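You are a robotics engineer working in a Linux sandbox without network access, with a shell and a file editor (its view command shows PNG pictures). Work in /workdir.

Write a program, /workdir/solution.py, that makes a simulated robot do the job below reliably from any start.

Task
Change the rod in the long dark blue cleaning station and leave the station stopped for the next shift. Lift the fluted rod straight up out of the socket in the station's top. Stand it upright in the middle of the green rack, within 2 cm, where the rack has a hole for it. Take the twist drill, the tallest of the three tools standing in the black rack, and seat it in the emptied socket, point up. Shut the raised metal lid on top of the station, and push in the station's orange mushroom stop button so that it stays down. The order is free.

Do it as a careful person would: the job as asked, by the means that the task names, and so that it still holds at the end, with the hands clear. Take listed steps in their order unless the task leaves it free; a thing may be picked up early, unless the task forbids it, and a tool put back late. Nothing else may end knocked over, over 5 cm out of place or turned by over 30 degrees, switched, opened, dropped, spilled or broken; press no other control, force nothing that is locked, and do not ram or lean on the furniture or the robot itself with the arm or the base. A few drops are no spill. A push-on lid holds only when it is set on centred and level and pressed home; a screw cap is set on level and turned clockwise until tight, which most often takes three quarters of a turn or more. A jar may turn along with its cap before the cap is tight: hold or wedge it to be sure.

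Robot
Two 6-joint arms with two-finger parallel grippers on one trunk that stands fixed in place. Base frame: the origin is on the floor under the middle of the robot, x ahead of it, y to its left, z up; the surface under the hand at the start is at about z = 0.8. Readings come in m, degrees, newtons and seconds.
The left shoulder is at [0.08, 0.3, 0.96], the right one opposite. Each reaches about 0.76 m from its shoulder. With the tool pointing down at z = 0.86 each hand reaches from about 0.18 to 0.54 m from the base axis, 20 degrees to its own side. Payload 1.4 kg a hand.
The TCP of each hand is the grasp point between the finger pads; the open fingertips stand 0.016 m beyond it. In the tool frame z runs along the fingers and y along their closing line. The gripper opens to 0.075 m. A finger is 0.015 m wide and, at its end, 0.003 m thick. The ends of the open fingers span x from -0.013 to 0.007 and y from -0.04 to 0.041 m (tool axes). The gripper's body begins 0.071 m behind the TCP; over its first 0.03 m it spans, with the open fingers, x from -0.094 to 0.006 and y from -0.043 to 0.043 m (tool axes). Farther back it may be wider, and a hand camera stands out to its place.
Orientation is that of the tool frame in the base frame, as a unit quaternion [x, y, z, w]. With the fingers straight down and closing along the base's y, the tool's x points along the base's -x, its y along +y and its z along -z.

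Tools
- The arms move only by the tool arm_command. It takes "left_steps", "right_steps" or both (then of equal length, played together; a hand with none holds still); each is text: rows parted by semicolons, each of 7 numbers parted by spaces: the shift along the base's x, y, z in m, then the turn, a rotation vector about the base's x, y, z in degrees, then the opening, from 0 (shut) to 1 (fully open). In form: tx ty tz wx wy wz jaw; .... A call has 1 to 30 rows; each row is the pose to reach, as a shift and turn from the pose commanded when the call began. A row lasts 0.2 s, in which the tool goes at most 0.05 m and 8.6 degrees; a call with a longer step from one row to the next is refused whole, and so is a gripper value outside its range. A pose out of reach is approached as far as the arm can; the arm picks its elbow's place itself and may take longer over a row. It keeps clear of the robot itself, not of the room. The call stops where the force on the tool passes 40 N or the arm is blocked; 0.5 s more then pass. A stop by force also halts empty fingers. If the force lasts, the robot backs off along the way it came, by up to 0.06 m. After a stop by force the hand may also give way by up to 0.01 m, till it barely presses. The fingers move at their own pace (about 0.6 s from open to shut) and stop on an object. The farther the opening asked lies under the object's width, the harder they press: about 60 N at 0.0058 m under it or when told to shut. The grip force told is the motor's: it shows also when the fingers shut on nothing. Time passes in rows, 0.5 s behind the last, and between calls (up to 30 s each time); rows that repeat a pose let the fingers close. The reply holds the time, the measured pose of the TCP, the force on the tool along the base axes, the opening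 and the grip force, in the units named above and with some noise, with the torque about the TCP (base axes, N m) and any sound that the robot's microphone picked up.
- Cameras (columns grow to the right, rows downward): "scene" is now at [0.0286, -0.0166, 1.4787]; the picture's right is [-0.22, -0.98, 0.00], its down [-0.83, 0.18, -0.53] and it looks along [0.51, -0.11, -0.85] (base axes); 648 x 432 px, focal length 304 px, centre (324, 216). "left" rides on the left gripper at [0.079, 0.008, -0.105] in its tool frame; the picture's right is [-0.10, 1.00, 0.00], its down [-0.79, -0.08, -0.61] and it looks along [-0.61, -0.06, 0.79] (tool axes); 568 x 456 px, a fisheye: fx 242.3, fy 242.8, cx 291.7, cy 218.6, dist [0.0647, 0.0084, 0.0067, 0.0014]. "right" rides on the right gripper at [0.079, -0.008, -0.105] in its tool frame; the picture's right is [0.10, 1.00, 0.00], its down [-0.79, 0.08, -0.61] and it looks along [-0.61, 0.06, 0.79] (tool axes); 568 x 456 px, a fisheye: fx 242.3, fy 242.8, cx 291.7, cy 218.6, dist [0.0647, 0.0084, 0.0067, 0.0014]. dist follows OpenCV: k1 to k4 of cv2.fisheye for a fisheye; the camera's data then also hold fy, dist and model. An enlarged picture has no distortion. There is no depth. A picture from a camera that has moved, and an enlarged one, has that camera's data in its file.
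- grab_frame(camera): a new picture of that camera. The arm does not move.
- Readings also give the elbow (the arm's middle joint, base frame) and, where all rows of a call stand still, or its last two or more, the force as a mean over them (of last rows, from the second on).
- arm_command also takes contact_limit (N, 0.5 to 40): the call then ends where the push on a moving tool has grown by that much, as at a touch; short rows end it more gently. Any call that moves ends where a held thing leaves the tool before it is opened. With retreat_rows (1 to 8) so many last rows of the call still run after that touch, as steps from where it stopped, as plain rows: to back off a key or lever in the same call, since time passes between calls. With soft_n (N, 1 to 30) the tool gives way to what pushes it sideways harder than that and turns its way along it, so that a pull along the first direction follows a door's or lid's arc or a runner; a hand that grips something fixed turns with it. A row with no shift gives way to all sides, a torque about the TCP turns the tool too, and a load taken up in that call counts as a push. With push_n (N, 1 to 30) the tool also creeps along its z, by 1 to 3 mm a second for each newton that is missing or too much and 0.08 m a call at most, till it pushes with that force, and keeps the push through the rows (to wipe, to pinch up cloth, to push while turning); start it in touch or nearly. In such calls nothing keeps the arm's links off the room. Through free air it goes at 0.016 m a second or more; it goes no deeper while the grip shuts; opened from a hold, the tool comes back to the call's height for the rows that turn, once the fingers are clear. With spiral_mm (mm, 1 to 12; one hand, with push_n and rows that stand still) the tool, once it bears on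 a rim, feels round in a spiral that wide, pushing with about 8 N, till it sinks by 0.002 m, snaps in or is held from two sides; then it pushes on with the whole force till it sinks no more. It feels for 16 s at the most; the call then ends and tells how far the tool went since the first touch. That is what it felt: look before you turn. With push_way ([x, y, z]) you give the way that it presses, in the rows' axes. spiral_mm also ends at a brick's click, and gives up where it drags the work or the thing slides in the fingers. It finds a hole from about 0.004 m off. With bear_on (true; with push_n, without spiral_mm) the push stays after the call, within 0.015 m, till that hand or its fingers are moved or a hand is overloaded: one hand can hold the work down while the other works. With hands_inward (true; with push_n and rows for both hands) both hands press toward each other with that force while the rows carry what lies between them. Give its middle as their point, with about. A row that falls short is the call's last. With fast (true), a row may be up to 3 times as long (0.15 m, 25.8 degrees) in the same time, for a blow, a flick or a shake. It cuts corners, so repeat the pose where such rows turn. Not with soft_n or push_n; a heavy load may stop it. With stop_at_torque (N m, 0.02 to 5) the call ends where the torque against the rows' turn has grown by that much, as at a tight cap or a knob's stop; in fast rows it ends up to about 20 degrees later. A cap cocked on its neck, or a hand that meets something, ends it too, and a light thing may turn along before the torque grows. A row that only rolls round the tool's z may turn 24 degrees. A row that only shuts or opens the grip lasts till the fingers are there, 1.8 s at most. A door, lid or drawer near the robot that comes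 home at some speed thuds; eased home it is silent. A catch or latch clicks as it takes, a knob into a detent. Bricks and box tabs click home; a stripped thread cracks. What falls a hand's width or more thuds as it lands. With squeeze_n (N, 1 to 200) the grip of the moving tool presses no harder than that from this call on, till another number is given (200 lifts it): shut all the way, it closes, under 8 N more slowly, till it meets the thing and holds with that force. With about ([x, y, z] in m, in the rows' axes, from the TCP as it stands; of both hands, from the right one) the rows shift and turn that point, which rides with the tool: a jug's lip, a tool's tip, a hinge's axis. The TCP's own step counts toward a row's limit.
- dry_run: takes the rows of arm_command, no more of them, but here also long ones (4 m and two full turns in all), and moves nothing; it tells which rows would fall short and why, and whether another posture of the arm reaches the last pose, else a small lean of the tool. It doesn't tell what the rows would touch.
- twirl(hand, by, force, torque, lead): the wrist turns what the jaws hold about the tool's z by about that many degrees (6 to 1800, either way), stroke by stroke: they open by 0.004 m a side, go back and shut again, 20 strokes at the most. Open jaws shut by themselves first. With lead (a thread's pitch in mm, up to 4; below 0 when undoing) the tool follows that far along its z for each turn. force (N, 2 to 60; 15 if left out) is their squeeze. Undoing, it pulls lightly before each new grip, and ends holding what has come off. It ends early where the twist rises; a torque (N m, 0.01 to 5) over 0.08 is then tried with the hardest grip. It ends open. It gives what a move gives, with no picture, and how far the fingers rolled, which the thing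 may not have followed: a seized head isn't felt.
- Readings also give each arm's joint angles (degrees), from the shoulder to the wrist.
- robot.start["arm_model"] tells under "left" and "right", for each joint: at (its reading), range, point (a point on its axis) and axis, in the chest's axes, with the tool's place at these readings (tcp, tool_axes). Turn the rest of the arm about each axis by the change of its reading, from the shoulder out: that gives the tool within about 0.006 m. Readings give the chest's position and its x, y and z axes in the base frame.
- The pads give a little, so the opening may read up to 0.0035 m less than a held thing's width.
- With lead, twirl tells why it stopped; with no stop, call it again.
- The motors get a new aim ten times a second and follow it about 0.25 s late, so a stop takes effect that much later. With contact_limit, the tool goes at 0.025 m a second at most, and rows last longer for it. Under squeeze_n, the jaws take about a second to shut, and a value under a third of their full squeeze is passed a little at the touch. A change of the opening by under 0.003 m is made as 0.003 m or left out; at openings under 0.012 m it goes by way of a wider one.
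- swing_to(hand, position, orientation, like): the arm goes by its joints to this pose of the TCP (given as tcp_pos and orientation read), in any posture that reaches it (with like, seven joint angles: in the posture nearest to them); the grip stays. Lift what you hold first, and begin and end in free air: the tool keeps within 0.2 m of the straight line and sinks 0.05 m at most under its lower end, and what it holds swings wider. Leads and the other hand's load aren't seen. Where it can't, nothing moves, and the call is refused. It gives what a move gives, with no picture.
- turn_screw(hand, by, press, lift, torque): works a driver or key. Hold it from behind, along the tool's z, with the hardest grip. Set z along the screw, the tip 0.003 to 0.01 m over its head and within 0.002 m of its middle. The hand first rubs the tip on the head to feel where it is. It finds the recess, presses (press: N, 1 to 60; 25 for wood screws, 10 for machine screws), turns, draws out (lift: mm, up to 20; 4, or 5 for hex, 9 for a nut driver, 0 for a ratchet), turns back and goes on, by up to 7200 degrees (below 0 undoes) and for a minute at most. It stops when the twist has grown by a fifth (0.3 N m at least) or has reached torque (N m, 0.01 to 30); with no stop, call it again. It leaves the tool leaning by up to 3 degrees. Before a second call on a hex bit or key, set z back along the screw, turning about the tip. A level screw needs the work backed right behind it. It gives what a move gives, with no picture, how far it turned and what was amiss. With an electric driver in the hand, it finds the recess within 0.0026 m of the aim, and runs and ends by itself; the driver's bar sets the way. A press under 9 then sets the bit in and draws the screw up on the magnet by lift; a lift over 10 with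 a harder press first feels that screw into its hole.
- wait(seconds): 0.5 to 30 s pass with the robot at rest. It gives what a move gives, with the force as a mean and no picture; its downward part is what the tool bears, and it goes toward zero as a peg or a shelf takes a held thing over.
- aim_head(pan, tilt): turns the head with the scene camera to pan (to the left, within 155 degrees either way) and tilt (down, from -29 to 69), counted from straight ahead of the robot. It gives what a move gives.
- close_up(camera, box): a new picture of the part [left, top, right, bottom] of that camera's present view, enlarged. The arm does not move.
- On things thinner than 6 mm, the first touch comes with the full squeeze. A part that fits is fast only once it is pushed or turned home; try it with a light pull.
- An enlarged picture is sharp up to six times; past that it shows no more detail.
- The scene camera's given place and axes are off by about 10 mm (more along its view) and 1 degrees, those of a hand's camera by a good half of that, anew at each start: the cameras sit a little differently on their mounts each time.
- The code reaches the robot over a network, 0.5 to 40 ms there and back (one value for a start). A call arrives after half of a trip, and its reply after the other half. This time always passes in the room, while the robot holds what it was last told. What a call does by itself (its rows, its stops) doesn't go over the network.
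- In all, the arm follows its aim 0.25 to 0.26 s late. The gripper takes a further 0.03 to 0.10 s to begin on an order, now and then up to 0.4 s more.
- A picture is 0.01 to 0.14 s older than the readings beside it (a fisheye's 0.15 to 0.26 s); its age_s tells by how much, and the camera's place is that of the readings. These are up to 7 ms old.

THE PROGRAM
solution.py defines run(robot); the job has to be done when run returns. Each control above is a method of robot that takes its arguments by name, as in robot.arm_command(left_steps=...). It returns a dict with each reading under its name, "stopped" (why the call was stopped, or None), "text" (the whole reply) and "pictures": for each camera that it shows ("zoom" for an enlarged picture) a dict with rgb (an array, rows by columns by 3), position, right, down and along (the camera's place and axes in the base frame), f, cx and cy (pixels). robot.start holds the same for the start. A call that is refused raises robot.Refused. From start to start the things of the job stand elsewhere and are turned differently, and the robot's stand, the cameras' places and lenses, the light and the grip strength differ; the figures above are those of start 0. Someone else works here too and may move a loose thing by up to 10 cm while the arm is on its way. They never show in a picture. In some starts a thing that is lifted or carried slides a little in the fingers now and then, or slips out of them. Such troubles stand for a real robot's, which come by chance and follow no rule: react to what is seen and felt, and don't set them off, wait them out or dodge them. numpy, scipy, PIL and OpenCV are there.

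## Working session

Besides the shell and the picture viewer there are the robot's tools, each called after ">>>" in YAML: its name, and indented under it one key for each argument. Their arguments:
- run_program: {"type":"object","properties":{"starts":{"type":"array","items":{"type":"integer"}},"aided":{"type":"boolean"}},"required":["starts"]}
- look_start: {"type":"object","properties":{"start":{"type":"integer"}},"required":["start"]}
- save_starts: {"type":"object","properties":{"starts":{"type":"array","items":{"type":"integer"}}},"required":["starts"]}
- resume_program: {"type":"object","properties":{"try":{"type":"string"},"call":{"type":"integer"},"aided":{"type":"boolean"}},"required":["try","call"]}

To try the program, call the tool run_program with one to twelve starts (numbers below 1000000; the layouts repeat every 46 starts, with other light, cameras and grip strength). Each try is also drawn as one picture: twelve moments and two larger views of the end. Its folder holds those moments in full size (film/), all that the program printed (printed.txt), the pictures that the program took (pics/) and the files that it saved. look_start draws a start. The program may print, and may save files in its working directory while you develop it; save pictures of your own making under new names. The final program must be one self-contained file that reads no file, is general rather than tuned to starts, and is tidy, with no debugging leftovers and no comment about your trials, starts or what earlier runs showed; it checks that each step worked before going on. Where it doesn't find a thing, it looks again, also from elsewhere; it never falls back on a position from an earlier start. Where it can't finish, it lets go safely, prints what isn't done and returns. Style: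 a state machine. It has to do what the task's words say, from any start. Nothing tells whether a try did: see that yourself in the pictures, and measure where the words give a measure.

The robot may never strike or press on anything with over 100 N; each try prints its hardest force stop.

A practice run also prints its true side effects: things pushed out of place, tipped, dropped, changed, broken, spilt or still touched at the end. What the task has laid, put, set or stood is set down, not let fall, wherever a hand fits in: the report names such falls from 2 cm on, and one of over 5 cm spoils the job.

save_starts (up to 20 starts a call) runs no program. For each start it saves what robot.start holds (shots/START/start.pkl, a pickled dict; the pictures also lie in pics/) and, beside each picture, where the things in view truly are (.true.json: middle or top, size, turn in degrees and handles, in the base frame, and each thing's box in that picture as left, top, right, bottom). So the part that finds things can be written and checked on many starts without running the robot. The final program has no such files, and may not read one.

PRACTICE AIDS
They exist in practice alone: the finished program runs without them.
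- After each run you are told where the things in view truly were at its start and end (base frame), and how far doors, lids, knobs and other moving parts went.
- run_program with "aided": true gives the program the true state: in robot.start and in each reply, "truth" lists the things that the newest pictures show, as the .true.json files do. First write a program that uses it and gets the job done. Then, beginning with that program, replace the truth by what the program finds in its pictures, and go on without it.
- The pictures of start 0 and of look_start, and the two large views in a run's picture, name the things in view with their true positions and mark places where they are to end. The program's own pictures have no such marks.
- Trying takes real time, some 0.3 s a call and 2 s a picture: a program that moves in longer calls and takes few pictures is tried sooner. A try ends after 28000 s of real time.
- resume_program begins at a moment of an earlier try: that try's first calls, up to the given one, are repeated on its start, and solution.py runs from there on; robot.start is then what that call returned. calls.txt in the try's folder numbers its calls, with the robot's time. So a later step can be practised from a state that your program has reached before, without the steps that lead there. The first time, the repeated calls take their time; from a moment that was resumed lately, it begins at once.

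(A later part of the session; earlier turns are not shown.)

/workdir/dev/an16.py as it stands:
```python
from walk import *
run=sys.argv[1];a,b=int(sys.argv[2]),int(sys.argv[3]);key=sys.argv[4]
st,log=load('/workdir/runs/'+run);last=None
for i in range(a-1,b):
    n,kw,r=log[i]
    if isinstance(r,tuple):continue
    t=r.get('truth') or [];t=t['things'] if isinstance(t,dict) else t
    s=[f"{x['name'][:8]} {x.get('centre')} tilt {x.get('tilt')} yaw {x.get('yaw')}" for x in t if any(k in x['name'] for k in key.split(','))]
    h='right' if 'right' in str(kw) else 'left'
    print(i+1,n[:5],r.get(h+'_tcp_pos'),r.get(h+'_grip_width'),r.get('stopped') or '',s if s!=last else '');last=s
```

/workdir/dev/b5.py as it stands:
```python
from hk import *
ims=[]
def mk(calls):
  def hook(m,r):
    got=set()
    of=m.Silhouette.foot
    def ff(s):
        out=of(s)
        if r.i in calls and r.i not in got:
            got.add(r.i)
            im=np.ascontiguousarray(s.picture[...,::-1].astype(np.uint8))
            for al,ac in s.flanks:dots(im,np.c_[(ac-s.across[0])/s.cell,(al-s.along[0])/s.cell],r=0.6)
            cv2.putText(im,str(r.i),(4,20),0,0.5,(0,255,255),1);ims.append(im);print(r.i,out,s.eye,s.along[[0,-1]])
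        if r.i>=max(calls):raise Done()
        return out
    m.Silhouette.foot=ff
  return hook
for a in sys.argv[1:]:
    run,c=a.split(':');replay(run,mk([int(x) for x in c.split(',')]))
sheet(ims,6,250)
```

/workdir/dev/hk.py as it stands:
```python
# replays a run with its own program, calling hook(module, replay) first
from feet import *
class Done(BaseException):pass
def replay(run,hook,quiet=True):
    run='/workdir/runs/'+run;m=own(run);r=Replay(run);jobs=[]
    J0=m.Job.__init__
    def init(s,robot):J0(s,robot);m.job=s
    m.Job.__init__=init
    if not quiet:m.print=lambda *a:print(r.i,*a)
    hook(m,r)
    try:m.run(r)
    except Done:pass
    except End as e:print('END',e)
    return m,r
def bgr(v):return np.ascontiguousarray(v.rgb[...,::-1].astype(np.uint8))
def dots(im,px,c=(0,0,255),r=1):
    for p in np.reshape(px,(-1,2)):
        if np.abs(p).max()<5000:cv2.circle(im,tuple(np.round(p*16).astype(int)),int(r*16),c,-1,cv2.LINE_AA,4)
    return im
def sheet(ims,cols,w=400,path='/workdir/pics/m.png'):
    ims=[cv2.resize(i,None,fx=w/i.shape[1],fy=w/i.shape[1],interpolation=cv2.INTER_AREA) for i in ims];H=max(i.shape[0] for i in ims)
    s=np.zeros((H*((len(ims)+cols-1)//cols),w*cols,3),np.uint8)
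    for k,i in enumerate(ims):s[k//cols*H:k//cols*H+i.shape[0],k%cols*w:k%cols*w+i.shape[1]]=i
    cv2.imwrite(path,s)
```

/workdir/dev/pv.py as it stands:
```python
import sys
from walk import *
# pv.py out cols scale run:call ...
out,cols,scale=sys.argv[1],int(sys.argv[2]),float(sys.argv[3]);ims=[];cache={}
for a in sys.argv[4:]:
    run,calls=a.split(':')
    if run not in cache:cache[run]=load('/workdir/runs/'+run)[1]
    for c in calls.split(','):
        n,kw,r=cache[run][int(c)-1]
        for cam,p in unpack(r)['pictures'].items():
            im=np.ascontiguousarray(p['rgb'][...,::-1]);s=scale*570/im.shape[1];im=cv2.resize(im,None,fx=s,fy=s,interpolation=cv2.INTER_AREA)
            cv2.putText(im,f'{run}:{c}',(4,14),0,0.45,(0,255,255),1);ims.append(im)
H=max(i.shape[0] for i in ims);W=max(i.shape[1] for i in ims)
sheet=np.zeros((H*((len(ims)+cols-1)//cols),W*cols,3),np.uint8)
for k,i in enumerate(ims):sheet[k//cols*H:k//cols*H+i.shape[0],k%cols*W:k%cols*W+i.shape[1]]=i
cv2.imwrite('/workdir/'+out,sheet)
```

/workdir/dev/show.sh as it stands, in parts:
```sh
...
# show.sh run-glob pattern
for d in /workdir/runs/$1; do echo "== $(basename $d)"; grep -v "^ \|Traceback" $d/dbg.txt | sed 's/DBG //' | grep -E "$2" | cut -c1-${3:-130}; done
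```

>>> run_program:
  starts: [0,1,3,4]
  aided: true

```text
start 0: the program ran to its end; ended at 865 s after 558 calls; force stops 0; side effects: none; picture: runs/029_start0/film.png
truly, at the start (base frame, m): fluted ball-nose rod middle [0.742, 0.061, 0.906], turned 0.0 degrees; finished rod rack middle [0.242, 0.174, 0.817], turned -6.0 degrees; carbide drill middle [0.337, -0.119, 0.852], turned 141.0 degrees; station rod socket top [0.742, 0.061, 0.856], turned 0.0 degrees; demagnetiser lid middle [0.764, 0.01, 0.946], turned to 105.0 degrees (shut 0.0, open 105.0); station emergency stop middle [0.696, -0.337, 0.899], slid to 0.0 (shut 0.0, open 0.006); thick end mill middle [0.422, 0.348, 0.81], turned -90.0 degrees; red rod tray middle [0.422, 0.36, 0.808], turned 0.0 degrees; green rod tray middle [0.422, 0.22, 0.808], turned 0.0 degrees; grey rod tray middle [0.535, -0.32, 0.808], turned 0.0 degrees; carbide rod blank middle [0.535, -0.358, 0.809], turned -90.0 degrees; short end mill middle [0.375, -0.119, 0.844], turned -125.0 degrees; short end mill middle [0.276, 0.133, 0.844], turned -6.0 degrees; incoming rod rack middle [0.337, -0.1, 0.817], turned 0.0 degrees; short end mill middle [0.299, -0.081, 0.844], turned 47.0 degrees
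truly, at the end (base frame, m): fluted ball-nose rod middle [0.242, 0.174, 0.858], turned 112.0 degrees; finished rod rack middle [0.242, 0.174, 0.817], turned -5.0 degrees; carbide drill middle [0.742, 0.061, 0.901], turned 85.0 degrees; station rod socket top [0.742, 0.061, 0.856], turned 0.0 degrees; demagnetiser lid middle [0.764, -0.073, 0.874], turned to -0.0 degrees (shut 0.0, open 105.0); station emergency stop middle [0.696, -0.337, 0.893], slid to 0.006 (shut 0.0, open 0.006); red rod tray middle [0.422, 0.36, 0.808], turned 0.0 degrees; thick end mill middle [0.422, 0.348, 0.81], turned -90.0 degrees
truly, parts that move: demagnetiser lid turns from 0 (shut) to 105 (open) degrees: 105 at the start, -0 to 105 on the way, -0 at the end; station emergency stop slides from 0 (shut) to 6 (open) mm: 0 at the start, 0 to 6 on the way, 6 at the end; station power selector turns from 0 (shut) to 60 (open) degrees: 60 at the start, 60 to 60 on the way, 60 at the end; gauge lifting lever slides from 0 (shut) to 22 (open) mm: -0 at the start, -0 to -0 on the way, -0 at the end; blow button slides from 0 (shut) to 4 (open) mm: -0 at the start, -0 to -0 on the way, -0 at the end; stop button slides from 0 (shut) to 4 (open) mm: -0 at the start, -0 to -0 on the way, -0 at the end; demag button slides from 0 (shut) to 4 (open) mm: -0 at the start, -0 to -0 on the way, -0 at the end; reset button slides from 0 (shut) to 4 (open) mm: -0 at the start, -0 to -0 on the way, -0 at the end
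set_piece: injected drop
set_piece: the left arm was stopped: stopped in row 17 (left hand): the held thing left the tool; the commanded pose is now the measured one
fetch_piece: the fingers missed the drill
fetch_piece: injected drop
fetch_piece: the drill was not made out where it lies
fetch_piece: the fingers missed the drill
set_piece: the left arm was stopped: stopped in row 4 (left hand): the held thing left the tool; the commanded pose is now the measured one

start 1: the program ran to its end; ended at 731 s after 482 calls; force stops 2, the hardest at 40 N; side effects: task rod was dropped, not set down; fluted ball-nose rod was let fall 13 cm into its place; picture: runs/029_start1/film.png
truly, at the start (base frame, m): fluted ball-nose rod middle [0.742, 0.061, 0.906], turned 0.0 degrees; finished rod rack middle [0.28, 0.128, 0.817], turned 49.0 degrees; carbide drill middle [0.366, -0.119, 0.852], turned 141.0 degrees; station rod socket top [0.742, 0.061, 0.856], turned 0.0 degrees; demagnetiser lid middle [0.764, 0.01, 0.946], turned to 105.0 degrees (shut 0.0, open 105.0); station emergency stop middle [0.696, -0.337, 0.899], slid to 0.0 (shut 0.0, open 0.006); thick end mill middle [0.451, 0.348, 0.81], turned -90.0 degrees; red rod tray middle [0.451, 0.36, 0.808], turned 0.0 degrees; green rod tray middle [0.451, 0.22, 0.808], turned 0.0 degrees; grey rod tray middle [0.535, -0.32, 0.808], turned 0.0 degrees; carbide rod blank middle [0.535, -0.358, 0.809], turned -90.0 degrees; short end mill middle [0.334, 0.131, 0.844], turned 49.0 degrees; short end mill middle [0.404, -0.119, 0.844], turned -125.0 degrees; incoming rod rack middle [0.366, -0.1, 0.817], turned 0.0 degrees; short end mill middle [0.328, -0.081, 0.844], turned 47.0 degrees
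truly, at the end (base frame, m): fluted ball-nose rod middle [0.27, 0.122, 0.858], turned -47.0 degrees; finished rod rack middle [0.271, 0.123, 0.817], turned 40.0 degrees; carbide drill middle [0.743, 0.061, 0.901], turned -54.0 degrees; station rod socket top [0.742, 0.061, 0.856], turned 0.0 degrees; demagnetiser lid middle [0.764, -0.073, 0.874], turned to -0.0 degrees (shut 0.0, open 105.0); station emergency stop middle [0.696, -0.337, 0.893], slid to 0.006 (shut 0.0, open 0.006)
truly, parts that move: demagnetiser lid turns from 0 (shut) to 105 (open) degrees: 105 at the start, -0 to 105 on the way, -0 at the end; station emergency stop slides from 0 (shut) to 6 (open) mm: 0 at the start, 0 to 6 on the way, 6 at the end; station power selector turns from 0 (shut) to 60 (open) degrees: 60 at the start, 60 to 60 on the way, 60 at the end; gauge lifting lever slides from 0 (shut) to 22 (open) mm: -0 at the start, -0 to -0 on the way, -0 at the end; stop button slides from 0 (shut) to 4 (open) mm: -0 at the start, -0 to -0 on the way, -0 at the end; blow button slides from 0 (shut) to 4 (open) mm: -0 at the start, -0 to -0 on the way, -0 at the end; demag button slides from 0 (shut) to 4 (open) mm: -0 at the start, -0 to -0 on the way, -0 at the end; reset button slides from 0 (shut) to 4 (open) mm: -0 at the start, -0 to -0 on the way, -0 at the end
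set_piece: injected drop
set_piece: injected drop
fetch_piece: the right arm was stopped: stopped in row 3 (right hand): the held thing left the tool; the commanded pose is now the measured one
fetch_piece: the fingers missed the drill
fetch_piece: the fingers missed the drill
fetch_piece: the fingers missed the drill

start 3: the program ran to its end; ended at 494 s after 354 calls; force stops 0; side effects: none; picture: runs/029_start3/film.png
truly, at the start (base frame, m): fluted ball-nose rod middle [0.742, 0.061, 0.906], turned 0.0 degrees; finished rod rack middle [0.291, 0.109, 0.817], turned 98.0 degrees; carbide drill middle [0.358, -0.119, 0.852], turned 141.0 degrees; station rod socket top [0.742, 0.061, 0.856], turned 0.0 degrees; demagnetiser lid middle [0.764, 0.01, 0.946], turned to 105.0 degrees (shut 0.0, open 105.0); station emergency stop middle [0.696, -0.337, 0.899], slid to 0.0 (shut 0.0, open 0.006); thick end mill middle [0.443, 0.348, 0.81], turned -90.0 degrees; red rod tray middle [0.443, 0.36, 0.808], turned 0.0 degrees; green rod tray middle [0.443, 0.22, 0.808], turned 0.0 degrees; grey rod tray middle [0.535, -0.32, 0.808], turned 0.0 degrees; carbide rod blank middle [0.535, -0.358, 0.809], turned -90.0 degrees; short end mill middle [0.323, 0.152, 0.844], turned 98.0 degrees; short end mill middle [0.396, -0.119, 0.844], turned -125.0 degrees; incoming rod rack middle [0.358, -0.1, 0.817], turned 0.0 degrees; short end mill middle [0.32, -0.081, 0.844], turned 47.0 degrees
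truly, at the end (base frame, m): fluted ball-nose rod middle [0.293, 0.106, 0.858], turned -116.0 degrees; finished rod rack middle [0.293, 0.106, 0.817], turned 97.0 degrees; carbide drill middle [0.742, 0.061, 0.901], turned -75.0 degrees; station rod socket top [0.742, 0.061, 0.856], turned 0.0 degrees; demagnetiser lid middle [0.764, -0.073, 0.874], turned to -0.0 degrees (shut 0.0, open 105.0); station emergency stop middle [0.696, -0.337, 0.893], slid to 0.006 (shut 0.0, open 0.006)
truly, parts that move: demagnetiser lid turns from 0 (shut) to 105 (open) degrees: 105 at the start, -0 to 105 on the way, -0 at the end; station emergency stop slides from 0 (shut) to 6 (open) mm: 0 at the start, 0 to 6 on the way, 6 at the end; station power selector turns from 0 (shut) to 60 (open) degrees: 60 at the start, 60 to 60 on the way, 60 at the end; gauge lifting lever slides from 0 (shut) to 22 (open) mm: -0 at the start, -0 to -0 on the way, -0 at the end; blow button slides from 0 (shut) to 4 (open) mm: -0 at the start, -0 to -0 on the way, -0 at the end; stop button slides from 0 (shut) to 4 (open) mm: -0 at the start, -0 to -0 on the way, -0 at the end; demag button slides from 0 (shut) to 4 (open) mm: -0 at the start, -0 to -0 on the way, -0 at the end; reset button slides from 0 (shut) to 4 (open) mm: -0 at the start, -0 to -0 on the way, -0 at the end
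set_piece: injected drop
set_piece: injected drop

start 4: the program ran to its end; ended at 1292 s after 880 calls; force stops 0; side effects: none; picture: runs/029_start4/film.png
truly, at the start (base frame, m): fluted ball-nose rod middle [0.742, 0.261, 0.906], turned 0.0 degrees; finished rod rack middle [0.4, 0.257, 0.817], turned 96.0 degrees; carbide drill middle [0.371, 0.081, 0.852], turned 141.0 degrees; station rod socket top [0.742, 0.261, 0.856], turned 0.0 degrees; demagnetiser lid middle [0.764, 0.21, 0.946], turned to 105.0 degrees (shut 0.0, open 105.0); station emergency stop middle [0.696, -0.137, 0.899], slid to 0.0 (shut 0.0, open 0.006); short end mill middle [0.434, 0.299, 0.844], turned 96.0 degrees; green rod tray middle [0.456, 0.42, 0.808], turned 0.0 degrees; short end mill middle [0.333, 0.119, 0.844], turned 47.0 degrees; incoming rod rack middle [0.371, 0.1, 0.817], turned 0.0 degrees; carbide rod blank middle [0.535, -0.158, 0.809], turned -90.0 degrees; short end mill middle [0.409, 0.081, 0.844], turned -125.0 degrees; grey rod tray middle [0.535, -0.12, 0.808], turned 0.0 degrees; thick end mill middle [0.456, 0.548, 0.81], turned -90.0 degrees; red rod tray middle [0.456, 0.56, 0.808], turned 0.0 degrees; packing tube middle [0.5, -0.665, 0.85], turned 0.0 degrees
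truly, at the end (base frame, m): fluted ball-nose rod middle [0.403, 0.257, 0.858], turned 139.0 degrees; finished rod rack middle [0.403, 0.256, 0.817], turned 96.0 degrees; carbide drill middle [0.338, -0.122, 0.805], turned 150.0 degrees; station rod socket top [0.742, 0.261, 0.856], turned 0.0 degrees; demagnetiser lid middle [0.764, 0.127, 0.874], turned to -0.0 degrees (shut 0.0, open 105.0); station emergency stop middle [0.696, -0.137, 0.893], slid to 0.006 (shut 0.0, open 0.006); tube cap middle [0.5, -0.665, 0.901], turned 0.0 degrees; thick end mill middle [0.456, 0.548, 0.81], turned -90.0 degrees; red rod tray middle [0.456, 0.56, 0.808], turned 0.0 degrees; packing tube middle [0.5, -0.665, 0.85], turned 0.0 degrees; green rod tray middle [0.456, 0.42, 0.808], turned 0.0 degrees
truly, parts that move: demagnetiser lid turns from 0 (shut) to 105 (open) degrees: 105 at the start, -0 to 105 on the way, -0 at the end; station emergency stop slides from 0 (shut) to 6 (open) mm: 0 at the start, 0 to 6 on the way, 6 at the end; gauge lifting lever slides from 0 (shut) to 22 (open) mm: -0 at the start, -0 to -0 on the way, -0 at the end; station power selector turns from 0 (shut) to 60 (open) degrees: 60 at the start, 60 to 60 on the way, 60 at the end; blow button slides from 0 (shut) to 4 (open) mm: -0 at the start, -0 to -0 on the way, -0 at the end; demag button slides from 0 (shut) to 4 (open) mm: -0 at the start, -0 to -0 on the way, -0 at the end; reset button slides from 0 (shut) to 4 (open) mm: -0 at the start, -0 to -0 on the way, -0 at the end; stop button slides from 0 (shut) to 4 (open) mm: -0 at the start, -0 to -0 on the way, -0 at the end
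set_piece: injected drop
take_piece: the fingers missed the rod
take_piece: the fingers missed the rod
take_piece: the fingers missed the rod
take_piece: the fingers missed the rod
take_piece: the fingers missed the rod
fetch_piece: the fingers missed the rod
fetch_piece: the fingers missed the rod
take_piece: the fingers missed the drill
take_piece: the fingers missed the drill
take_piece: the fingers missed the drill
seek_piece: the drill was not found on the bench
take_piece: the fingers missed the drill
take_piece: the fingers missed the drill
take_piece: the fingers missed the drill
take_piece: the fingers missed the drill
take_piece: the fingers missed the drill
seek_piece: the drill was not found on the bench
take_piece: the fingers missed the drill
take_piece: the fingers missed the drill
seek_piece: the drill was not found on the bench
take_piece: the fingers missed the drill
take_piece: the fingers missed the drill
seek_piece: the drill was not found on the bench
take_piece: the fingers missed the drill
take_piece: the fingers missed the drill
Not done: the drill is not in the socket.
```

```bash
cd /workdir; for s in 0 1; do echo == $s; grep -E 'INJ|DBG (new|ways|fetch|bar|touch|pinch|lay|state [sfl]e?[ekay]|put|slid)|piece:' runs/029_start$s/dbg.txt | grep -v 'slid.*\[ *-\?[01]\.\|state' | sed 's/DBG //; s/  */ /g' | cut -c1-170; done
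```

```text
== 0
92 INJECTED rod 5 [0.344 0.13 1.06 ]
92 set_piece: injected drop
107 new [[[0.539, 0.019, 0.8], [0.632, -0.036, 0.8]]]
109 ways -2.1 [(4, [[0.524, 0.012, 0.805], [0.61, -0.039, 0.805]]), (10, [[0.52, 0.014, 0.805], [0.603, -0.041, 0.818]])]
109 fetch 8.7 left False [ 0.561 -0.01 0.818] [-43. 0. 39.] [ 0.87 -0. -0.5 ] 0.036 [-32. 64. 47. 39. -1. -1.]
113 bars [(4, 0.35, 0, -0.9), (10, 0.337, 12, -0.92), (16, 0.142, 78, -0.05), (17, 0.292, 26, -0.68)]
113 bar [[0.525, 0.015, 0.805], [0.611, -0.036, 0.805]]
113 fetch 9.2 left False [ 0.562 -0.007 0.818] [-43. 0. 39.] [ 0.87 -0. -0.5 ] 0.036 [-32. 63. 48. 39. -1. -1.]
116 bars [(0, 0.331, 0, -1.25)]
116 bar [[0.521, 0.019, 0.805], [0.607, -0.032, 0.805]]
116 fetch 9.2 left False [ 0.558 -0.003 0.818] [-43. 0. 39.] [ 0.87 -0. -0.5 ] 0.036 [-31. 61. 52. 37. -0. -1.]
120 touch [-0.1 -1.1 -3.4]
121 pinch 0.0088 [ 3. 2.5 -3.6]
123 lay 27.0 [[0.544, 0.084, 0.805], [0.467, 0.02, 0.805]] [-35. 55. 61. 55. -29. -73.]
143 new [[[0.486, 0.022, 0.8], [0.572, 0.088, 0.8]]]
145 ways -1.19 [(5, [[0.471, 0.018, 0.805], [0.55, 0.08, 0.805]]), (9, [[0.468, 0.016, 0.805], [0.544, 0.08, 0.817]])]
145 fetch 19.0 left True [0.498 0.039 0.818] [54. 0. 39.] [-0.91 0. -0.42] 0.036 [-43. 56. 68. 52. -25. 100.]
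150 bars [(5, 0.335, 0, -1.84), (9, 0.329, 12, -1.91), (13, 0.128, 73, 1.59), (14, 0.323, 25, -1.99), (17, 0.193, 63, -0.41), (18, 0.32, 38, -1.82)]
150 bar [[0.47, 0.019, 0.805], [0.546, 0.084, 0.805]]
150 fetch 19.0 left True [0.496 0.041 0.818] [54. 0. 39.] [-0.91 0. -0.42] 0.036 [-43. 57. 66. 55. -25. 97.]
153 bars [(0, 0.348, 0, -1.96)]
153 bar [[0.469, 0.018, 0.805], [0.544, 0.084, 0.805]]
153 fetch 19.0 left True [0.494 0.041 0.818] [54. 0. 39.] [-0.91 0. -0.42] 0.036 [-43. 57. 66. 55. -25. 96.]
157 touch [ 1.4 0.2 -0.5]
158 pinch 0.009 [ 2.1 -0.1 -0.3]
165 put 9.6 -55
172 slid 0.0 None
172 slid 0.011 None
172 slid 0.022 None
172 slid 0.033 None
172 slid -0.011 [ 7.5 -2. 2.2]
176 put 9.9 -60
245 put 4.1 0
246 set_piece: the left arm was stopped: stopped in row 17 (left hand): the held thing left the tool; the commanded pose is now the measured one
261 new [[[0.496, -0.124, 0.8], [0.568, -0.064, 0.8]]]
263 ways 2.26 [(1, [[0.483, -0.126, 0.81], [0.552, -0.069, 0.81]]), (6, [[0.481, -0.126, 0.811], [0.507, -0.064, 0.869]])]
263 fetch 10.9 left True [ 0.534 -0.074 0.822] [70. 0. 33.] [-0.96 0. -0.28] 0.059 [ -32. 66. 46. 49. 10. -108.]
267 bars [(1, 0.339, 0, 1.84), (6, 0.151, 58, 0.83), (10, 0.322, 12, 2.02), (11, 0.214, 49, 1.08), (13, 0.106, 65, 1.56), (13, 0.331, -11, 1.8)]
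267 bar [[0.486, -0.126, 0.81], [0.552, -0.066, 0.81]]
267 fetch 8.0 left True [ 0.535 -0.072 0.822] [70. 0. 33.] [-0.96 0. -0.28] 0.059 [ -32. 64. 50. 47. 9. -111.]
270 bars [(0, 0.34, 0, 1.8)]
270 bar [[0.484, -0.128, 0.81], [0.548, -0.066, 0.81]]
270 fetch 7.4 left True [ 0.538 -0.069 0.82 ] [75. 0. 29.] [-0.98 0. -0.22] 0.036 [-28. 72. 36. 49. 20. -73.]
275 touch [-2.3 -1.2 0.1]
276 pinch 0.0 [-1.5 -1.7 -1. ]
277 fetch_piece: the fingers missed the drill
292 new [[[0.509, -0.141, 0.8], [0.586, -0.086, 0.8]]]
294 ways 1.82 [(2, [[0.497, -0.143, 0.81], [0.569, -0.091, 0.81]]), (7, [[0.495, -0.144, 0.81], [0.523, -0.083, 0.869]])]
294 fetch 8.6 right False [ 0.53 -0.119 0.822] [43. 0. 1.] [-0.97 0. 0.26] 0.036 [ 21. 55. 59. 51. -4. -14.]
298 bars [(2, 0.32, 0, 1.12), (7, 0.13, 60, -1.21), (10, 0.291, 12, 0.86), (12, 0.09, 67, 0.73), (12, 0.174, 50, -0.32), (14, 0.264, 25, 0.81)]
298 bar [[0.505, -0.146, 0.81], [0.573, -0.088, 0.81]]
298 fetch 8.6 right False [ 0.537 -0.119 0.822] [43. 0. 1.] [-0.97 0. 0.26] 0.036 [ 21. 57. 56. 53. -5. -19.]
301 bars [(0, 0.32, 0, 1.13)]
301 bar [[0.506, -0.147, 0.81], [0.574, -0.09, 0.81]]
301 fetch 8.6 right False [ 0.538 -0.121 0.822] [43. 0. 1.] [-0.97 0. 0.26] 0.036 [ 20. 57. 56. 53. -5. -19.]
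306 touch [-0.9 1.1 -3.1]
307 pinch 0.0087 [-4.8 5.2 -3.6]
310 INJECTED drill 8 [ 0.534 -0.113 0.842]
310 fetch_piece: injected drop
323 new [[[0.503, -0.139, 0.8], [0.577, -0.083, 0.8]]]
325 ways 2.1 [(0, [[0.49, -0.141, 0.81], [0.561, -0.087, 0.81]]), (7, [[0.488, -0.141, 0.81], [0.515, -0.08, 0.869]])]
325 fetch 8.6 right False [ 0.522 -0.116 0.822] [43. 0. 1.] [-0.97 0. 0.26] 0.036 [ 22. 53. 62. 50. -4. -15.]
329 bars [(0, 0.318, 0, 1.03), (7, 0.122, 60, 1.44), (11, 0.289, 12, 0.85), (12, 0.085, 66, 1.58), (12, 0.163, 50, 0.96), (12, 0.317, -10, 1.2)]
329 bar [[0.497, -0.143, 0.81], [0.565, -0.086, 0.81]]
329 fetch 8.6 right False [ 0.528 -0.117 0.822] [43. 0. 1.] [-0.97 0. 0.26] 0.036 [ 21. 55. 60. 51. -5. -18.]
332 bars [(0, 0.022, 0, -0.1)]
332 bar [[0.498, -0.148, 0.81], [0.567, -0.091, 0.81]]
332 fetch_piece: the drill was not made out where it lies
343 new [[[0.426, -0.119, 0.8], [0.482, -0.075, 0.8]]]
345 ways 1.9 [(6, [[0.393, -0.116, 0.845], [0.466, -0.079, 0.81]]), (9, [[0.412, -0.122, 0.81], [0.421, -0.071, 0.882]])]
345 fetch 8.4 left False [ 0.429 -0.094 0.841] [-42. 0. -2.] [ 0.94 -0. 0.34] 0.036 [-50. 53. 61. 53. 6. 97.]
350 bars [(6, 0.242, -36, 0.3), (9, 0.096, 67, 0.01), (11, 0.09, 68, 0.29), (15, 0.273, -27, 1.14), (16, 0.228, -43, 0.19), (18, 0.107, 64, -0.66)]
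350 bar [[0.405, -0.123, 0.835], [0.474, -0.073, 0.809]]
350 fetch 8.4 left False [ 0.437 -0.096 0.835] [-42. 0. -2.] [ 0.94 -0. 0.34] 0.036 [-52. 56. 57. 53. -3. 87.]
353 bars [(0, 0.29, -27, 0.84)]
353 bar [[0.406, -0.122, 0.835], [0.473, -0.07, 0.808]]
353 fetch 8.4 left False [ 0.437 -0.094 0.835] [-42. 0. -2.] [ 0.94 -0. 0.34] 0.036 [-52. 56. 57. 53. -3. 86.]
357 touch [-0.1 -2.3 -8.7]
358 pinch 0.009 [ -0. -0.5 -11.2]
360 lay 25.7 [[0.457, 0.015, 0.81], [0.501, 0.092, 0.81]] [-42. 63. 51. 71. -20. 77.]
380 new [[[0.471, 0.008, 0.8], [0.519, 0.086, 0.8]], [[0.401, -0.123, 0.8], [0.443, -0.142, 0.8]]]
382 ways 1.46 [(12, [[0.361, -0.117, 0.859], [0.43, -0.145, 0.809]]), (24, [[0.363, -0.117, 0.849], [0.434, -0.147, 0.806]])]
382 fetch 8.4 right False [ 0.399 -0.133 0.846] [43. 0. 1.] [-0.97 0. 0.26] 0.036 [ 17. 50. 69. 75. -12. 38.]
386 bars [(12, 0.068, -49, 1.12), (24, 0.06, -43, 0.72), (25, 0.078, -57, 1.38)]
386 bar [[0.344, -0.123, 0.858], [0.416, -0.143, 0.809]]
386 fetch 6.4 right False [ 0.383 -0.136 0.846] [43. 0. 1.] [-0.97 0. 0.26] 0.047 [ 15. 42. 84. 66. -14. 49.]
389 bars [(0, 0.095, -49, 1.56)]
389 bar [[0.342, -0.124, 0.858], [0.416, -0.134, 0.809]]
389 fetch 6.3 right False [ 0.348 -0.125 0.865] [8. 0. 3.] [-0.47 0. 0.88] 0.036 [ 36. 8. 124. 26. 20. 40.]
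393 touch [ 0.2 1. -10.5]
394 pinch 0.0 [ -0.2 0.7 -11.4]
395 fetch_piece: the fingers missed the drill
412 new [[[0.471, 0.009, 0.8], [0.519, 0.086, 0.8]], [[0.401, -0.123, 0.8], [0.443, -0.142, 0.8]]]
414 ways 2.06 [(2, [[0.457, 0.005, 0.81], [0.504, 0.08, 0.81]]), (7, [[0.457, 0.005, 0.811], [0.462, 0.072, 0.869]])]
414 fetch 16.9 left True [0.489 0.063 0.822] [58. 0. 35.] [-0.94 0. -0.34] 0.036 [-17. 51. 75. 45. 23. -74.]
418 bars [(2, 0.349, 0, 1.44), (7, 0.242, 59, 1.05), (9, 0.34, -12, 1.39), (12, 0.287, 51, 1.05), (12, 0.335, 12, 1.47), (13, 0.201, 66, 0.55)]
418 bar [[0.452, 0.008, 0.81], [0.497, 0.085, 0.81]]
418 fetch 19.0 left True [0.486 0.065 0.822] [58. 0. 35.] [-0.94 0. -0.34] 0.036 [-17. 63. 50. 72. 20. -76.]
421 bars [(0, 0.343, 0, 1.34)]
421 bar [[0.451, 0.008, 0.81], [0.496, 0.085, 0.81]]
421 fetch 19.0 left True [0.485 0.066 0.822] [58. 0. 35.] [-0.94 0. -0.34] 0.036 [-17. 63. 51. 71. 20. -76.]
425 touch [ 1.3 -1. -3.9]
426 pinch 0.008 [ 0.6 -1. -5.3]
432 put 11.9 0
437 set_piece: the left arm was stopped: stopped in row 4 (left hand): the held thing left the tool; the commanded pose is now the measured one
452 new [[[0.843, 0.046, 0.8], [0.956, 0.072, 0.8]], [[0.401, -0.123, 0.8], [0.442, -0.141, 0.8]]]
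454 ways 2.12 [(9, [[0.744, 0.037, 0.879], [0.83, 0.058, 0.891]]), (12, [[0.752, 0.038, 0.879], [0.839, 0.058, 0.879]])]
454 fetch -1.0 left False [0.745 0.044 0.888] [8. 0. 3.] [-0.47 0. 0.88] 0.047 [-21. 71. 42. -4. -7. -18.]
458 bars [(9, 0.319, 16, -0.71), (12, 0.314, 4, -0.76), (22, 0.324, 29, 1.38)]
458 bar [[0.704, 0.044, 0.878], [0.791, 0.057, 0.893]]
458 fetch 6.5 left False [0.705 0.044 0.886] [8. 0. 3.] [-0.47 0. 0.88] 0.036 [-29. 65. 53. -6. -35. -13.]
461 bars [(0, 0.193, 15, 1.1)]
461 bar [[0.711, 0.038, 0.878], [0.797, 0.059, 0.893]]
461 fetch 5.7 left False [0.724 0.043 0.889] [15. 0. -9.] [-0.47 0. 0.88] 0.036 [-27. 68. 48. -5. -32. -27.]
465 touch [ 2.7 0.9 -1.2]
466 pinch 0.0087 [ 2.9 3.1 -3.3]
468 lay 22.7 [[0.347, 0.068, 0.84], [0.426, 0.097, 0.811]] [-48. 20. 119. 22. -40. -61.]
488 new [[[0.39, 0.073, 0.8], [0.477, 0.103, 0.8]], [[0.401, -0.123, 0.8], [0.443, -0.142, 0.8]]]
490 ways 2.62 [(1, [[0.377, 0.068, 0.81], [0.462, 0.098, 0.81]]), (12, [[0.375, 0.068, 0.821], [0.458, 0.097, 0.81]])]
490 fetch 16.9 left True [0.439 0.093 0.822] [58. 0. 35.] [-0.94 0. -0.34] 0.036 [-17. 59. 59. 70. 23. -32.]
494 bars [(1, 0.32, 0, 2.36), (12, 0.318, -11, 2.32), (14, 0.3, 74, 2.55), (14, 0.319, 12, 2.48)]
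494 bar [[0.366, 0.075, 0.81], [0.45, 0.104, 0.81]]
494 fetch 19.0 left True [0.441 0.101 0.822] [75. 0. 29.] [-0.98 0. -0.22] 0.036 [-21. 61. 52. 77. 8. -39.]
497 bars [(0, 0.33, 0, 1.72)]
497 bar [[0.364, 0.072, 0.81], [0.449, 0.101, 0.81]]
497 fetch 19.0 left True [0.44 0.098 0.822] [75. 0. 29.] [-0.98 0. -0.22] 0.036 [-21. 61. 52. 77. 8. -40.]
503 touch [-1.4 -0.9 -9.8]
504 pinch 0.009 [ -0.8 -1.1 -10.1]
510 put 11.7 8
516 slid 0.0 [ 3.5 -0.8 4.5]
== 1
98 INJECTED rod 9 [0.256 0.158 0.999]
98 set_piece: injected drop
121 new [[[0.23, 0.228, 0.8], [0.305, 0.153, 0.8]]]
123 ways 2.25 [(3, [[0.243, 0.206, 0.839], [0.314, 0.136, 0.839]]), (3, [[0.242, 0.206, 0.84], [0.313, 0.135, 0.84]])]
123 fetch 19.0 left True [0.289 0.16 0.851] [54. 0. 39.] [-0.91 0. -0.42] 0.036 [-35. 38. 93. 73. -4. 9.]
128 bars [(3, 0.343, 0, 1.71), (3, 0.344, 0, 1.67), (7, 0.334, -23, 1.6), (7, 0.331, -23, 1.49), (9, 0.341, -12, 1.69), (9, 0.324, -33, 1.56)]
128 bar [[0.238, 0.207, 0.839], [0.313, 0.141, 0.839]]
128 fetch 19.0 left True [0.287 0.163 0.851] [54. 0. 39.] [-0.91 0. -0.42] 0.036 [-34. 38. 94. 73. -3. 7.]
131 bars [(0, 0.351, 0, 1.38)]
131 bar [[0.238, 0.207, 0.839], [0.312, 0.14, 0.839]]
131 fetch 19.0 left True [0.287 0.163 0.851] [54. 0. 39.] [-0.91 0. -0.42] 0.036 [-34. 38. 94. 73. -3. 7.]
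135 touch [ 0.5 -1. 2.3]
136 pinch 0.0088 [ 0.2 -0.6 2.4]
142 put 9.7 -38
148 slid 0.0 None
148 slid 0.011 None
148 slid 0.022 None
148 slid 0.033 None
148 slid -0.011 None
151 slid 0.0 None
151 slid 0.011 None
151 slid 0.022 None
151 slid 0.033 None
151 slid -0.011 None
152 put 9.6 -38
158 slid 0.0 [ 3.8 1. -1.5]
220 INJECTED drill 6 [ 0.387 -0.123 0.987]
220 set_piece: injected drop
235 new [[[0.374, -0.11, 0.8], [0.375, -0.201, 0.8]]]
237 ways 1.31 [(6, [[0.379, -0.118, 0.839], [0.379, -0.207, 0.839]]), (6, [[0.378, -0.117, 0.84], [0.378, -0.206, 0.84]])]
237 fetch 9.5 right False [ 0.379 -0.167 0.851] [42. 0. 28.] [-0.94 0. -0.34] 0.036 [ 6. 20. 118. 40. -20. 96.]
241 bars [(6, 0.341, 0, 1.35), (6, 0.341, 0, 1.41), (8, 0.19, 48, 0.86), (8, 0.19, 48, 0.96), (10, 0.138, 56, 0.98), (10, 0.138, 56, 1.05)]
241 bar [[0.354, -0.114, 0.839], [0.352, -0.203, 0.838]]
241 fetch 9.5 right False [ 0.353 -0.163 0.851] [42. 0. 28.] [-0.94 0. -0.34] 0.036 [ 8. 14. 126. 37. -20. 99.]
244 bars [(0, 0.35, 0, 1.37)]
244 bar [[0.352, -0.112, 0.839], [0.352, -0.201, 0.839]]
244 fetch 9.5 right False [ 0.352 -0.161 0.851] [42. 0. 28.] [-0.94 0. -0.34] 0.036 [ 8. 15. 125. 37. -20. 98.]
248 touch [ 0.9 0.8 -1.5]
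249 pinch 0.009 [-4.7 1.8 -2.1]
250 fetch_piece: the right arm was stopped: stopped in row 3 (right hand): the held thing left the tool; the commanded pose is now the measured one
263 new [[[0.406, -0.196, 0.8], [0.399, -0.105, 0.8]]]
265 ways -1.01 [(6, [[0.409, -0.201, 0.839], [0.402, -0.113, 0.839]]), (6, [[0.408, -0.201, 0.84], [0.401, -0.112, 0.84]])]
265 fetch 9.5 right False [ 0.405 -0.161 0.851] [42. 0. 28.] [-0.94 0. -0.34] 0.036 [ 7. 27. 108. 44. -20. 92.]
269 bars [(6, 0.329, 0, -1.3), (6, 0.326, 0, -1.33), (9, 0.242, -48, -0.99), (9, 0.241, -48, -1.0), (9, 0.193, -56, -1.33), (9, 0.192, -56, -1.32)]
269 bar [[0.38, -0.199, 0.838], [0.38, -0.11, 0.839]]
269 fetch 9.5 right False [ 0.38 -0.16 0.851] [42. 0. 28.] [-0.94 0. -0.34] 0.036 [ 7. 20. 118. 39. -20. 98.]
272 bars [(0, 0.336, 0, -1.43)]
272 bar [[0.38, -0.196, 0.838], [0.378, -0.107, 0.839]]
272 fetch 9.5 right False [ 0.379 -0.156 0.851] [42. 0. 28.] [-0.94 0. -0.34] 0.036 [ 8. 21. 117. 40. -20. 97.]
276 touch [-0.3 -0. -1.4]
277 pinch 0.0088 [-3.1 1.5 -1.7]
279 lay 22.9 [[0.251, -0.086, 0.805], [0.296, -0.009, 0.805]] [52. 51. 76. 73. 3. -7.]
300 new [[[0.318, -0.015, 0.8], [0.322, -0.17, 0.8]], [[0.248, -0.081, 0.8], [0.293, -0.005, 0.8]]]
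302 ways -0.16 [(54, [[0.326, -0.058, 0.84], [0.328, -0.147, 0.84]]), (54, [[0.326, -0.058, 0.839], [0.329, -0.147, 0.839]])]
302 fetch 8.9 right False [ 0.328 -0.12 0.852] [-29. 0. 3.] [ 0.94 -0. 0.34] 0.036 [ 17. 12. 129. 34. -19. 106.]
306 bars [(54, 0.122, 0, -0.09), (54, 0.122, 0, -0.93), (56, 0.129, 15, 0.03), (56, 0.128, 23, 0.05), (57, 0.129, 15, 0.04), (57, 0.129, 23, 0.08)]
306 bar [[0.321, -0.04, 0.84], [0.321, -0.129, 0.84]]
306 fetch 8.3 right False [ 0.321 -0.053 0.852] [67. 0. 38.] [-0.94 0. -0.34] 0.036 [ 53. 47. 75. 75. 12. -35.]
310 bars [(0, 0.122, 0, -0.18)]
310 bar [[0.323, -0.037, 0.84], [0.325, -0.126, 0.839]]
310 fetch 8.3 right False [ 0.323 -0.05 0.852] [67. 0. 38.] [-0.94 0. -0.34] 0.036 [ 53. 47. 74. 75. 12. -37.]
314 touch [0.9 0.8 5.1]
315 pinch 0.0 [-0.4 0.3 5.1]
316 fetch_piece: the fingers missed the drill
333 new [[[0.318, -0.015, 0.8], [0.322, -0.17, 0.8]], [[0.248, -0.08, 0.8], [0.293, -0.005, 0.8]]]
335 ways 2.19 [(4, [[0.269, -0.095, 0.805], [0.315, -0.019, 0.805]]), (7, [[0.263, -0.091, 0.829], [0.314, -0.021, 0.806]])]
335 fetch 9.6 left False [ 0.29 -0.061 0.817] [-42. 0. -2.] [ 0.94 -0. 0.34] 0.036 [-68. 61. 56. 75. -16. 51.]
340 bars [(4, 0.362, 0, 0.29), (7, 0.35, -22, 0.47), (7, 0.244, 44, 0.75), (9, 0.356, -12, 0.47), (9, 0.321, 34, 0.68), (11, 0.362, 23, 0.65)]
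340 bar [[0.265, -0.091, 0.805], [0.313, -0.016, 0.805]]
340 fetch 10.5 left False [ 0.292 -0.05 0.817] [42. 0. 28.] [-0.94 0. -0.34] 0.036 [ -43. 36. 102. 38. 20. -101.]
344 bars [(0, 0.364, 0, 1.91)]
344 bar [[0.268, -0.089, 0.805], [0.312, -0.012, 0.805]]
344 fetch 10.5 left False [ 0.292 -0.046 0.817] [42. 0. 28.] [-0.94 0. -0.34] 0.036 [ -43. 35. 104. 36. 20. -104.]
348 touch [-0.3 -0.7 19.2]
349 pinch 0.0272 [-2.8 -0.4 16.4]
350 fetch_piece: the fingers missed the drill
365 new [[[0.248, -0.08, 0.8], [0.293, -0.005, 0.8]]]
367 ways 2.06 [(4, [[0.269, -0.095, 0.805], [0.315, -0.019, 0.805]]), (7, [[0.263, -0.091, 0.829], [0.314, -0.021, 0.806]])]
367 fetch 9.7 left False [ 0.29 -0.061 0.817] [-42. 0. -2.] [ 0.94 -0. 0.34] 0.036 [-68. 61. 56. 75. -16. 51.]
372 bars [(4, 0.362, 0, 0.66), (7, 0.353, -23, 0.72), (7, 0.262, 44, 0.76), (9, 0.358, -12, 0.62), (9, 0.336, 35, 0.74), (11, 0.371, 24, 0.63)]
372 bar [[0.265, -0.092, 0.805], [0.311, -0.016, 0.805]]
372 fetch 10.5 left False [ 0.291 -0.05 0.817] [42. 0. 28.] [-0.94 0. -0.34] 0.036 [ -43. 35. 103. 37. 20. -103.]
376 bars [(0, 0.373, 0, 1.85)]
376 bar [[0.269, -0.09, 0.805], [0.311, -0.011, 0.805]]
376 fetch 10.1 left False [ 0.292 -0.046 0.817] [42. 0. 28.] [-0.94 0. -0.34] 0.036 [ -43. 34. 105. 35. 19. -106.]
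382 touch [-0.7 -0. 16. ]
383 pinch 0.0 [ 5.5 -2. 0.7]
384 fetch_piece: the fingers missed the drill
400 new [[[0.264, 0.053, 0.8], [0.359, 0.147, 0.8]], [[0.195, 0.14, 0.8], [0.286, 0.22, 0.8]], [[0.218, 0.022, 0.8], [0.191, -0.061, 0.8]]]
402 ways -1.69 [(6, [[0.241, 0.008, 0.805], [0.213, -0.077, 0.805]]), (8, [[0.24, 0.004, 0.806], [0.206, -0.071, 0.84]])]
402 fetch 16.8 left True [ 0.239 -0.006 0.817] [70. 0. 33.] [-0.96 0. -0.28] 0.047 [-45. 26. 117. 35. 16. -97.]
407 bars [(6, 0.376, 0, -1.5), (8, 0.372, 35, -1.37), (8, 0.34, -36, -1.72), (8, 0.339, -46, -1.76), (8, 0.373, 24, -1.23), (11, 0.375, 12, -1.54)]
407 bar [[0.239, 0.016, 0.805], [0.211, -0.069, 0.805]]
407 fetch 16.8 left True [0.237 0.002 0.817] [70. 0. 33.] [-0.96 0. -0.28] 0.047 [-45. 24. 119. 35. 16. -97.]
410 bars [(0, 0.371, 0, -1.59)]
410 bar [[0.24, 0.015, 0.805], [0.212, -0.069, 0.805]]
410 fetch 16.8 left True [0.238 0.002 0.817] [70. 0. 33.] [-0.96 0. -0.28] 0.047 [-45. 25. 119. 35. 16. -97.]
416 touch [-0.4 1.1 -0. ]
417 pinch 0.009 [-3.4 2.4 -0.3]
423 put 9.2 0
429 slid 0.0 [ 9.2 0.4 -4.3]
434 slid 0.0 None
434 slid 0.011 None
434 slid 0.022 None
434 slid 0.033 None
434 slid -0.011 [ 3.1 -0.2 11.3]
435 put -6.1 0
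441 slid 0.0 None
441 slid 0.011 [ -5.2 0.4 -10. ]
449 slid 0.0 [ 3.2 -0. -0.7]
```

```bash
cd /workdir; for s in 4; do echo == $s; grep -E 'INJ|DBG (new|ways|bar |touch|pinch|lay|stands|sighted|pick|tools)|piece:' runs/029_start$s/dbg.txt | sed 's/DBG //; s/  */ /g; s/np.float64//g' | cut -c1-130 | head -75; done; cd dev; python3 an16.py 029_start4 95 900 carbide\ drill | grep carbide | awk '{k=$0; sub(/.*carbide/,"",k); if(k!=l)print $1,k; l=k}' | head
```

```text
== 4
48 sighted green rack [-8. 11. -2.]
48 tools green rack {8: 0.05}
51 sighted black rack [7. 1. 6.]
51 tools black rack {2: 0.047, 5: 0.062, 9: 0.047}
84 pick [-0.8 0.7 -2.2] [ 1.3 -0. ]
92 sighted green rack [ 4. -2. -1.]
100 INJECTED rod 9 [0.417 0.242 0.946]
100 set_piece: injected drop
103 sighted green rack [ 0. 0. -0.]
104 stands [0.2054 0.9911] [(-5.2), (10.1)]
105 stands [0.2371 0.2887] [(-5.2), (5.5)]
106 stands [0.2981 0.3269] [(-5.6), (5.5)]
115 pick [-0.4 -0.4 0.9] [0.7 0.5]
117 take_piece: the fingers missed the rod
127 sighted green rack [6. 1. 1.]
128 stands [0.219 0.2286] [(-5.6), (5.4)]
129 stands [0.1538 0.1731] [(-5.5), (5.2)]
130 stands [0.2692 0.3269] [(-5.5), (5.6)]
139 pick [ 0.6 -0.6 1.5] [0.8 0.6]
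141 take_piece: the fingers missed the rod
151 sighted green rack [7. 0. 2.]
152 stands [0.3 0.28] [(-5.5), (5.7)]
161 pick [ 0.2 -0.4 0.3] [0.5 0.4]
163 take_piece: the fingers missed the rod
172 sighted green rack [7. 1. 2.]
173 stands [0.23 0.19] [(-5.6), (5.2)]
174 stands [0.2626 0.2626] [(-5.6), (5.5)]
182 pick [0.5 0.2 0.8] [2.4 0.1]
183 pick [-0.9 0.2 -0.3] [ 1.9 -0. ]
185 take_piece: the fingers missed the rod
193 sighted green rack [ 1. 3. -3.]
194 stands [0.1782 0.1782] [(-5.4), (5.4)]
195 stands [0.2475 0.2772] [(-5.7), (5.4)]
196 stands [0.3495 0.3689] [(-5.3), (5.6)]
205 pick [ 0.1 -1.7 -0.5] [0.8 0.9]
207 take_piece: the fingers missed the rod
217 sighted green rack [6. 0. 2.]
218 stands [0.2079 0.2772] [(-5.1), (5.7)]
219 stands [0.2079 0.2079] [(-5.5), (5.4)]
220 stands [0.2381 0.219 ] [(-5.6), (5.6)]
221 stands [0.1091 0.1273] [(-5.5), (11.2)]
222 stands [0.1754 0.9035] [(-5.4), (10.6)]
223 stands [0.1869 0.1963] [(-5.4), (5.1)]
224 stands [0.991 0.1712] [(-10.6), (11.5)]
225 stands [0.114 0.1053] [(-5.2), (5.1)]
236 new [[[0.416, 0.252, 0.8], [0.49, 0.302, 0.8]]]
238 ways 2.02 [(19, [[0.399, 0.236, 0.838], [0.481, 0.291, 0.838]]), (19, [[0.397, 0.235, 0.84], [0.48, 0.291, 0.84]])]
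242 bar [[0.4, 0.25, 0.827], [0.43, 0.268, 0.921]]
245 bar [[0.405, 0.242, 0.827], [0.438, 0.253, 0.921]]
249 touch [ 0.3 -0.2 -9.2]
250 pinch 0.0089 [ 0.5 0.2 -9.7]
252 lay 28.0 [[0.323, -0.16, 0.805], [0.373, -0.074, 0.805]] [ -44. 52. 72. 51. 19. -105.]
272 new [[[0.321, -0.142, 0.8], [0.373, -0.055, 0.8]]]
274 ways 2.11 [(2, [[0.329, -0.142, 0.805], [0.38, -0.056, 0.805]]), (6, [[0.329, -0.141, 0.805], [0.362, -0.053, 0.84]])]
279 bar [[0.33, -0.147, 0.805], [0.38, -0.06, 0.805]]
282 bar [[0.328, -0.149, 0.805], [0.378, -0.062, 0.805]]
286 touch [1.7 0.6 5.9]
287 pinch 0.0 [ 3.4 -2.5 -1.1]
288 fetch_piece: the fingers missed the rod
304 new [[[0.294, -0.133, 0.8], [0.338, -0.042, 0.8]], [[0.331, 0.176, 0.8], [0.446, 0.174, 0.8]], [[0.384, 0.085, 0.8], [0.461, 0
306 ways 1.41 [(3, [[0.302, -0.133, 0.805], [0.345, -0.043, 0.805]]), (6, [[0.294, -0.127, 0.829], [0.344, -0.044, 0.805]])]
311 bar [[0.304, -0.139, 0.805], [0.344, -0.048, 0.805]]
314 bar [[0.303, -0.138, 0.805], [0.344, -0.047, 0.805]]
318 touch [0. 0.5 6.1]
319 pinch 0.0 [ 2. -3. -1.3]
320 fetch_piece: the fingers missed the rod
336 new [[[0.209, -0.1, 0.8], [0.247, -0.009, 0.8]], [[0.381, 0.089, 0.8], [0.461, 0.093, 0.8]], [[0.341, 0.131, 0.8], [0.395, 0.1
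338 ways -0.13 [(27, [[0.36, 0.084, 0.838], [0.46, 0.089, 0.838]]), (27, [[0.359, 0.084, 0.84], [0.459, 0.089, 0.84]])]
343 bar [[0.359, 0.082, 0.83], [0.399, 0.08, 0.922]]
347 bar [[0.348, 0.079, 0.83], [0.388, 0.085, 0.921]]
351 touch [ 0.9 1.5 -9.4]
352 pinch 0.0089 [ 1.2 -2. -9.6]
354 lay 28.0 [[0.323, -0.16, 0.805], [0.373, -0.074, 0.805]] [ -42. 52. 73. 51. 20. -103.]
374 new [[[0.313, -0.163, 0.8], [0.359, -0.089, 0.8]], [[0.209, -0.1, 0.8], [0.247, -0.009, 0.8]], [[0.417, 0.079, 0.8], [0.458, 0
376 ways 1.64 [(4, [[0.216, -0.101, 0.805], [0.255, -0.009, 0.805]]), (6, [[0.217, -0.099, 0.805], [0.244, -0.009, 0.84]])]
95   [0.371, 0.081, 0.852] tilt 0 yaw 141.0']
288   [0.37, 0.083, 0.852] tilt 0 yaw 141.0']
289   [0.37, 0.084, 0.852] tilt 0 yaw 141.0']
320   [0.367, 0.089, 0.852] tilt 0 yaw 139.0']
321   [0.367, 0.09, 0.852] tilt 0 yaw 139.0']
352   [0.367, 0.092, 0.853] tilt 1 yaw 137.0']
353   [0.368, 0.091, 0.868] tilt 1 yaw 137.0']
354   [0.368, 0.091, 0.928] tilt 1 yaw 137.0']
355   [0.336, -0.115, 0.845] tilt 65 yaw 168.0']
356   [0.337, -0.117, 0.823] tilt 66 yaw 167.0']Traceback (most recent call last):
  File "/workdir/dev/an16.py", line 5, in <module>
    n,kw,r=log[i]
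           ~~~^^^
IndexError: list index out of range
```

```bash
cd /workdir/dev; sed -i 's/s.picture\[...,::-1\]/s.pictures[-1][...,::-1]/' b5.py; python3 b5.py 029_start1:148,151,158,429,434,441 029_start0:172,516; cp ../pics/m.png ../pics/m2.png; python3 pv.py pics/m.png 5 0.48 029_start1:144,146,148,151,434
```

```text
148 None [-0.1404  0.0088  0.0364] [-0.011  0.016]
151 None [-0.1405  0.0087  0.0364] [-0.011  0.016]
158 [ 0.0038  0.001  -0.0015] [-0.1405  0.0088  0.0362] [-0.011  0.016]
429 [ 0.0092  0.0004 -0.0043] [-0.1348  0.008   0.027 ] [-0.011  0.016]
434 None [-0.1396  0.0076  0.0475] [-0.011  0.016]
441 None [-0.1409  0.008   0.042 ] [-0.011   0.0159]
172 None [-0.1343  0.0046  0.0352] [-0.011  0.016]
516 [ 0.0035 -0.0008  0.0045] [-0.1247  0.005   0.0232] [-0.011  0.016]
```

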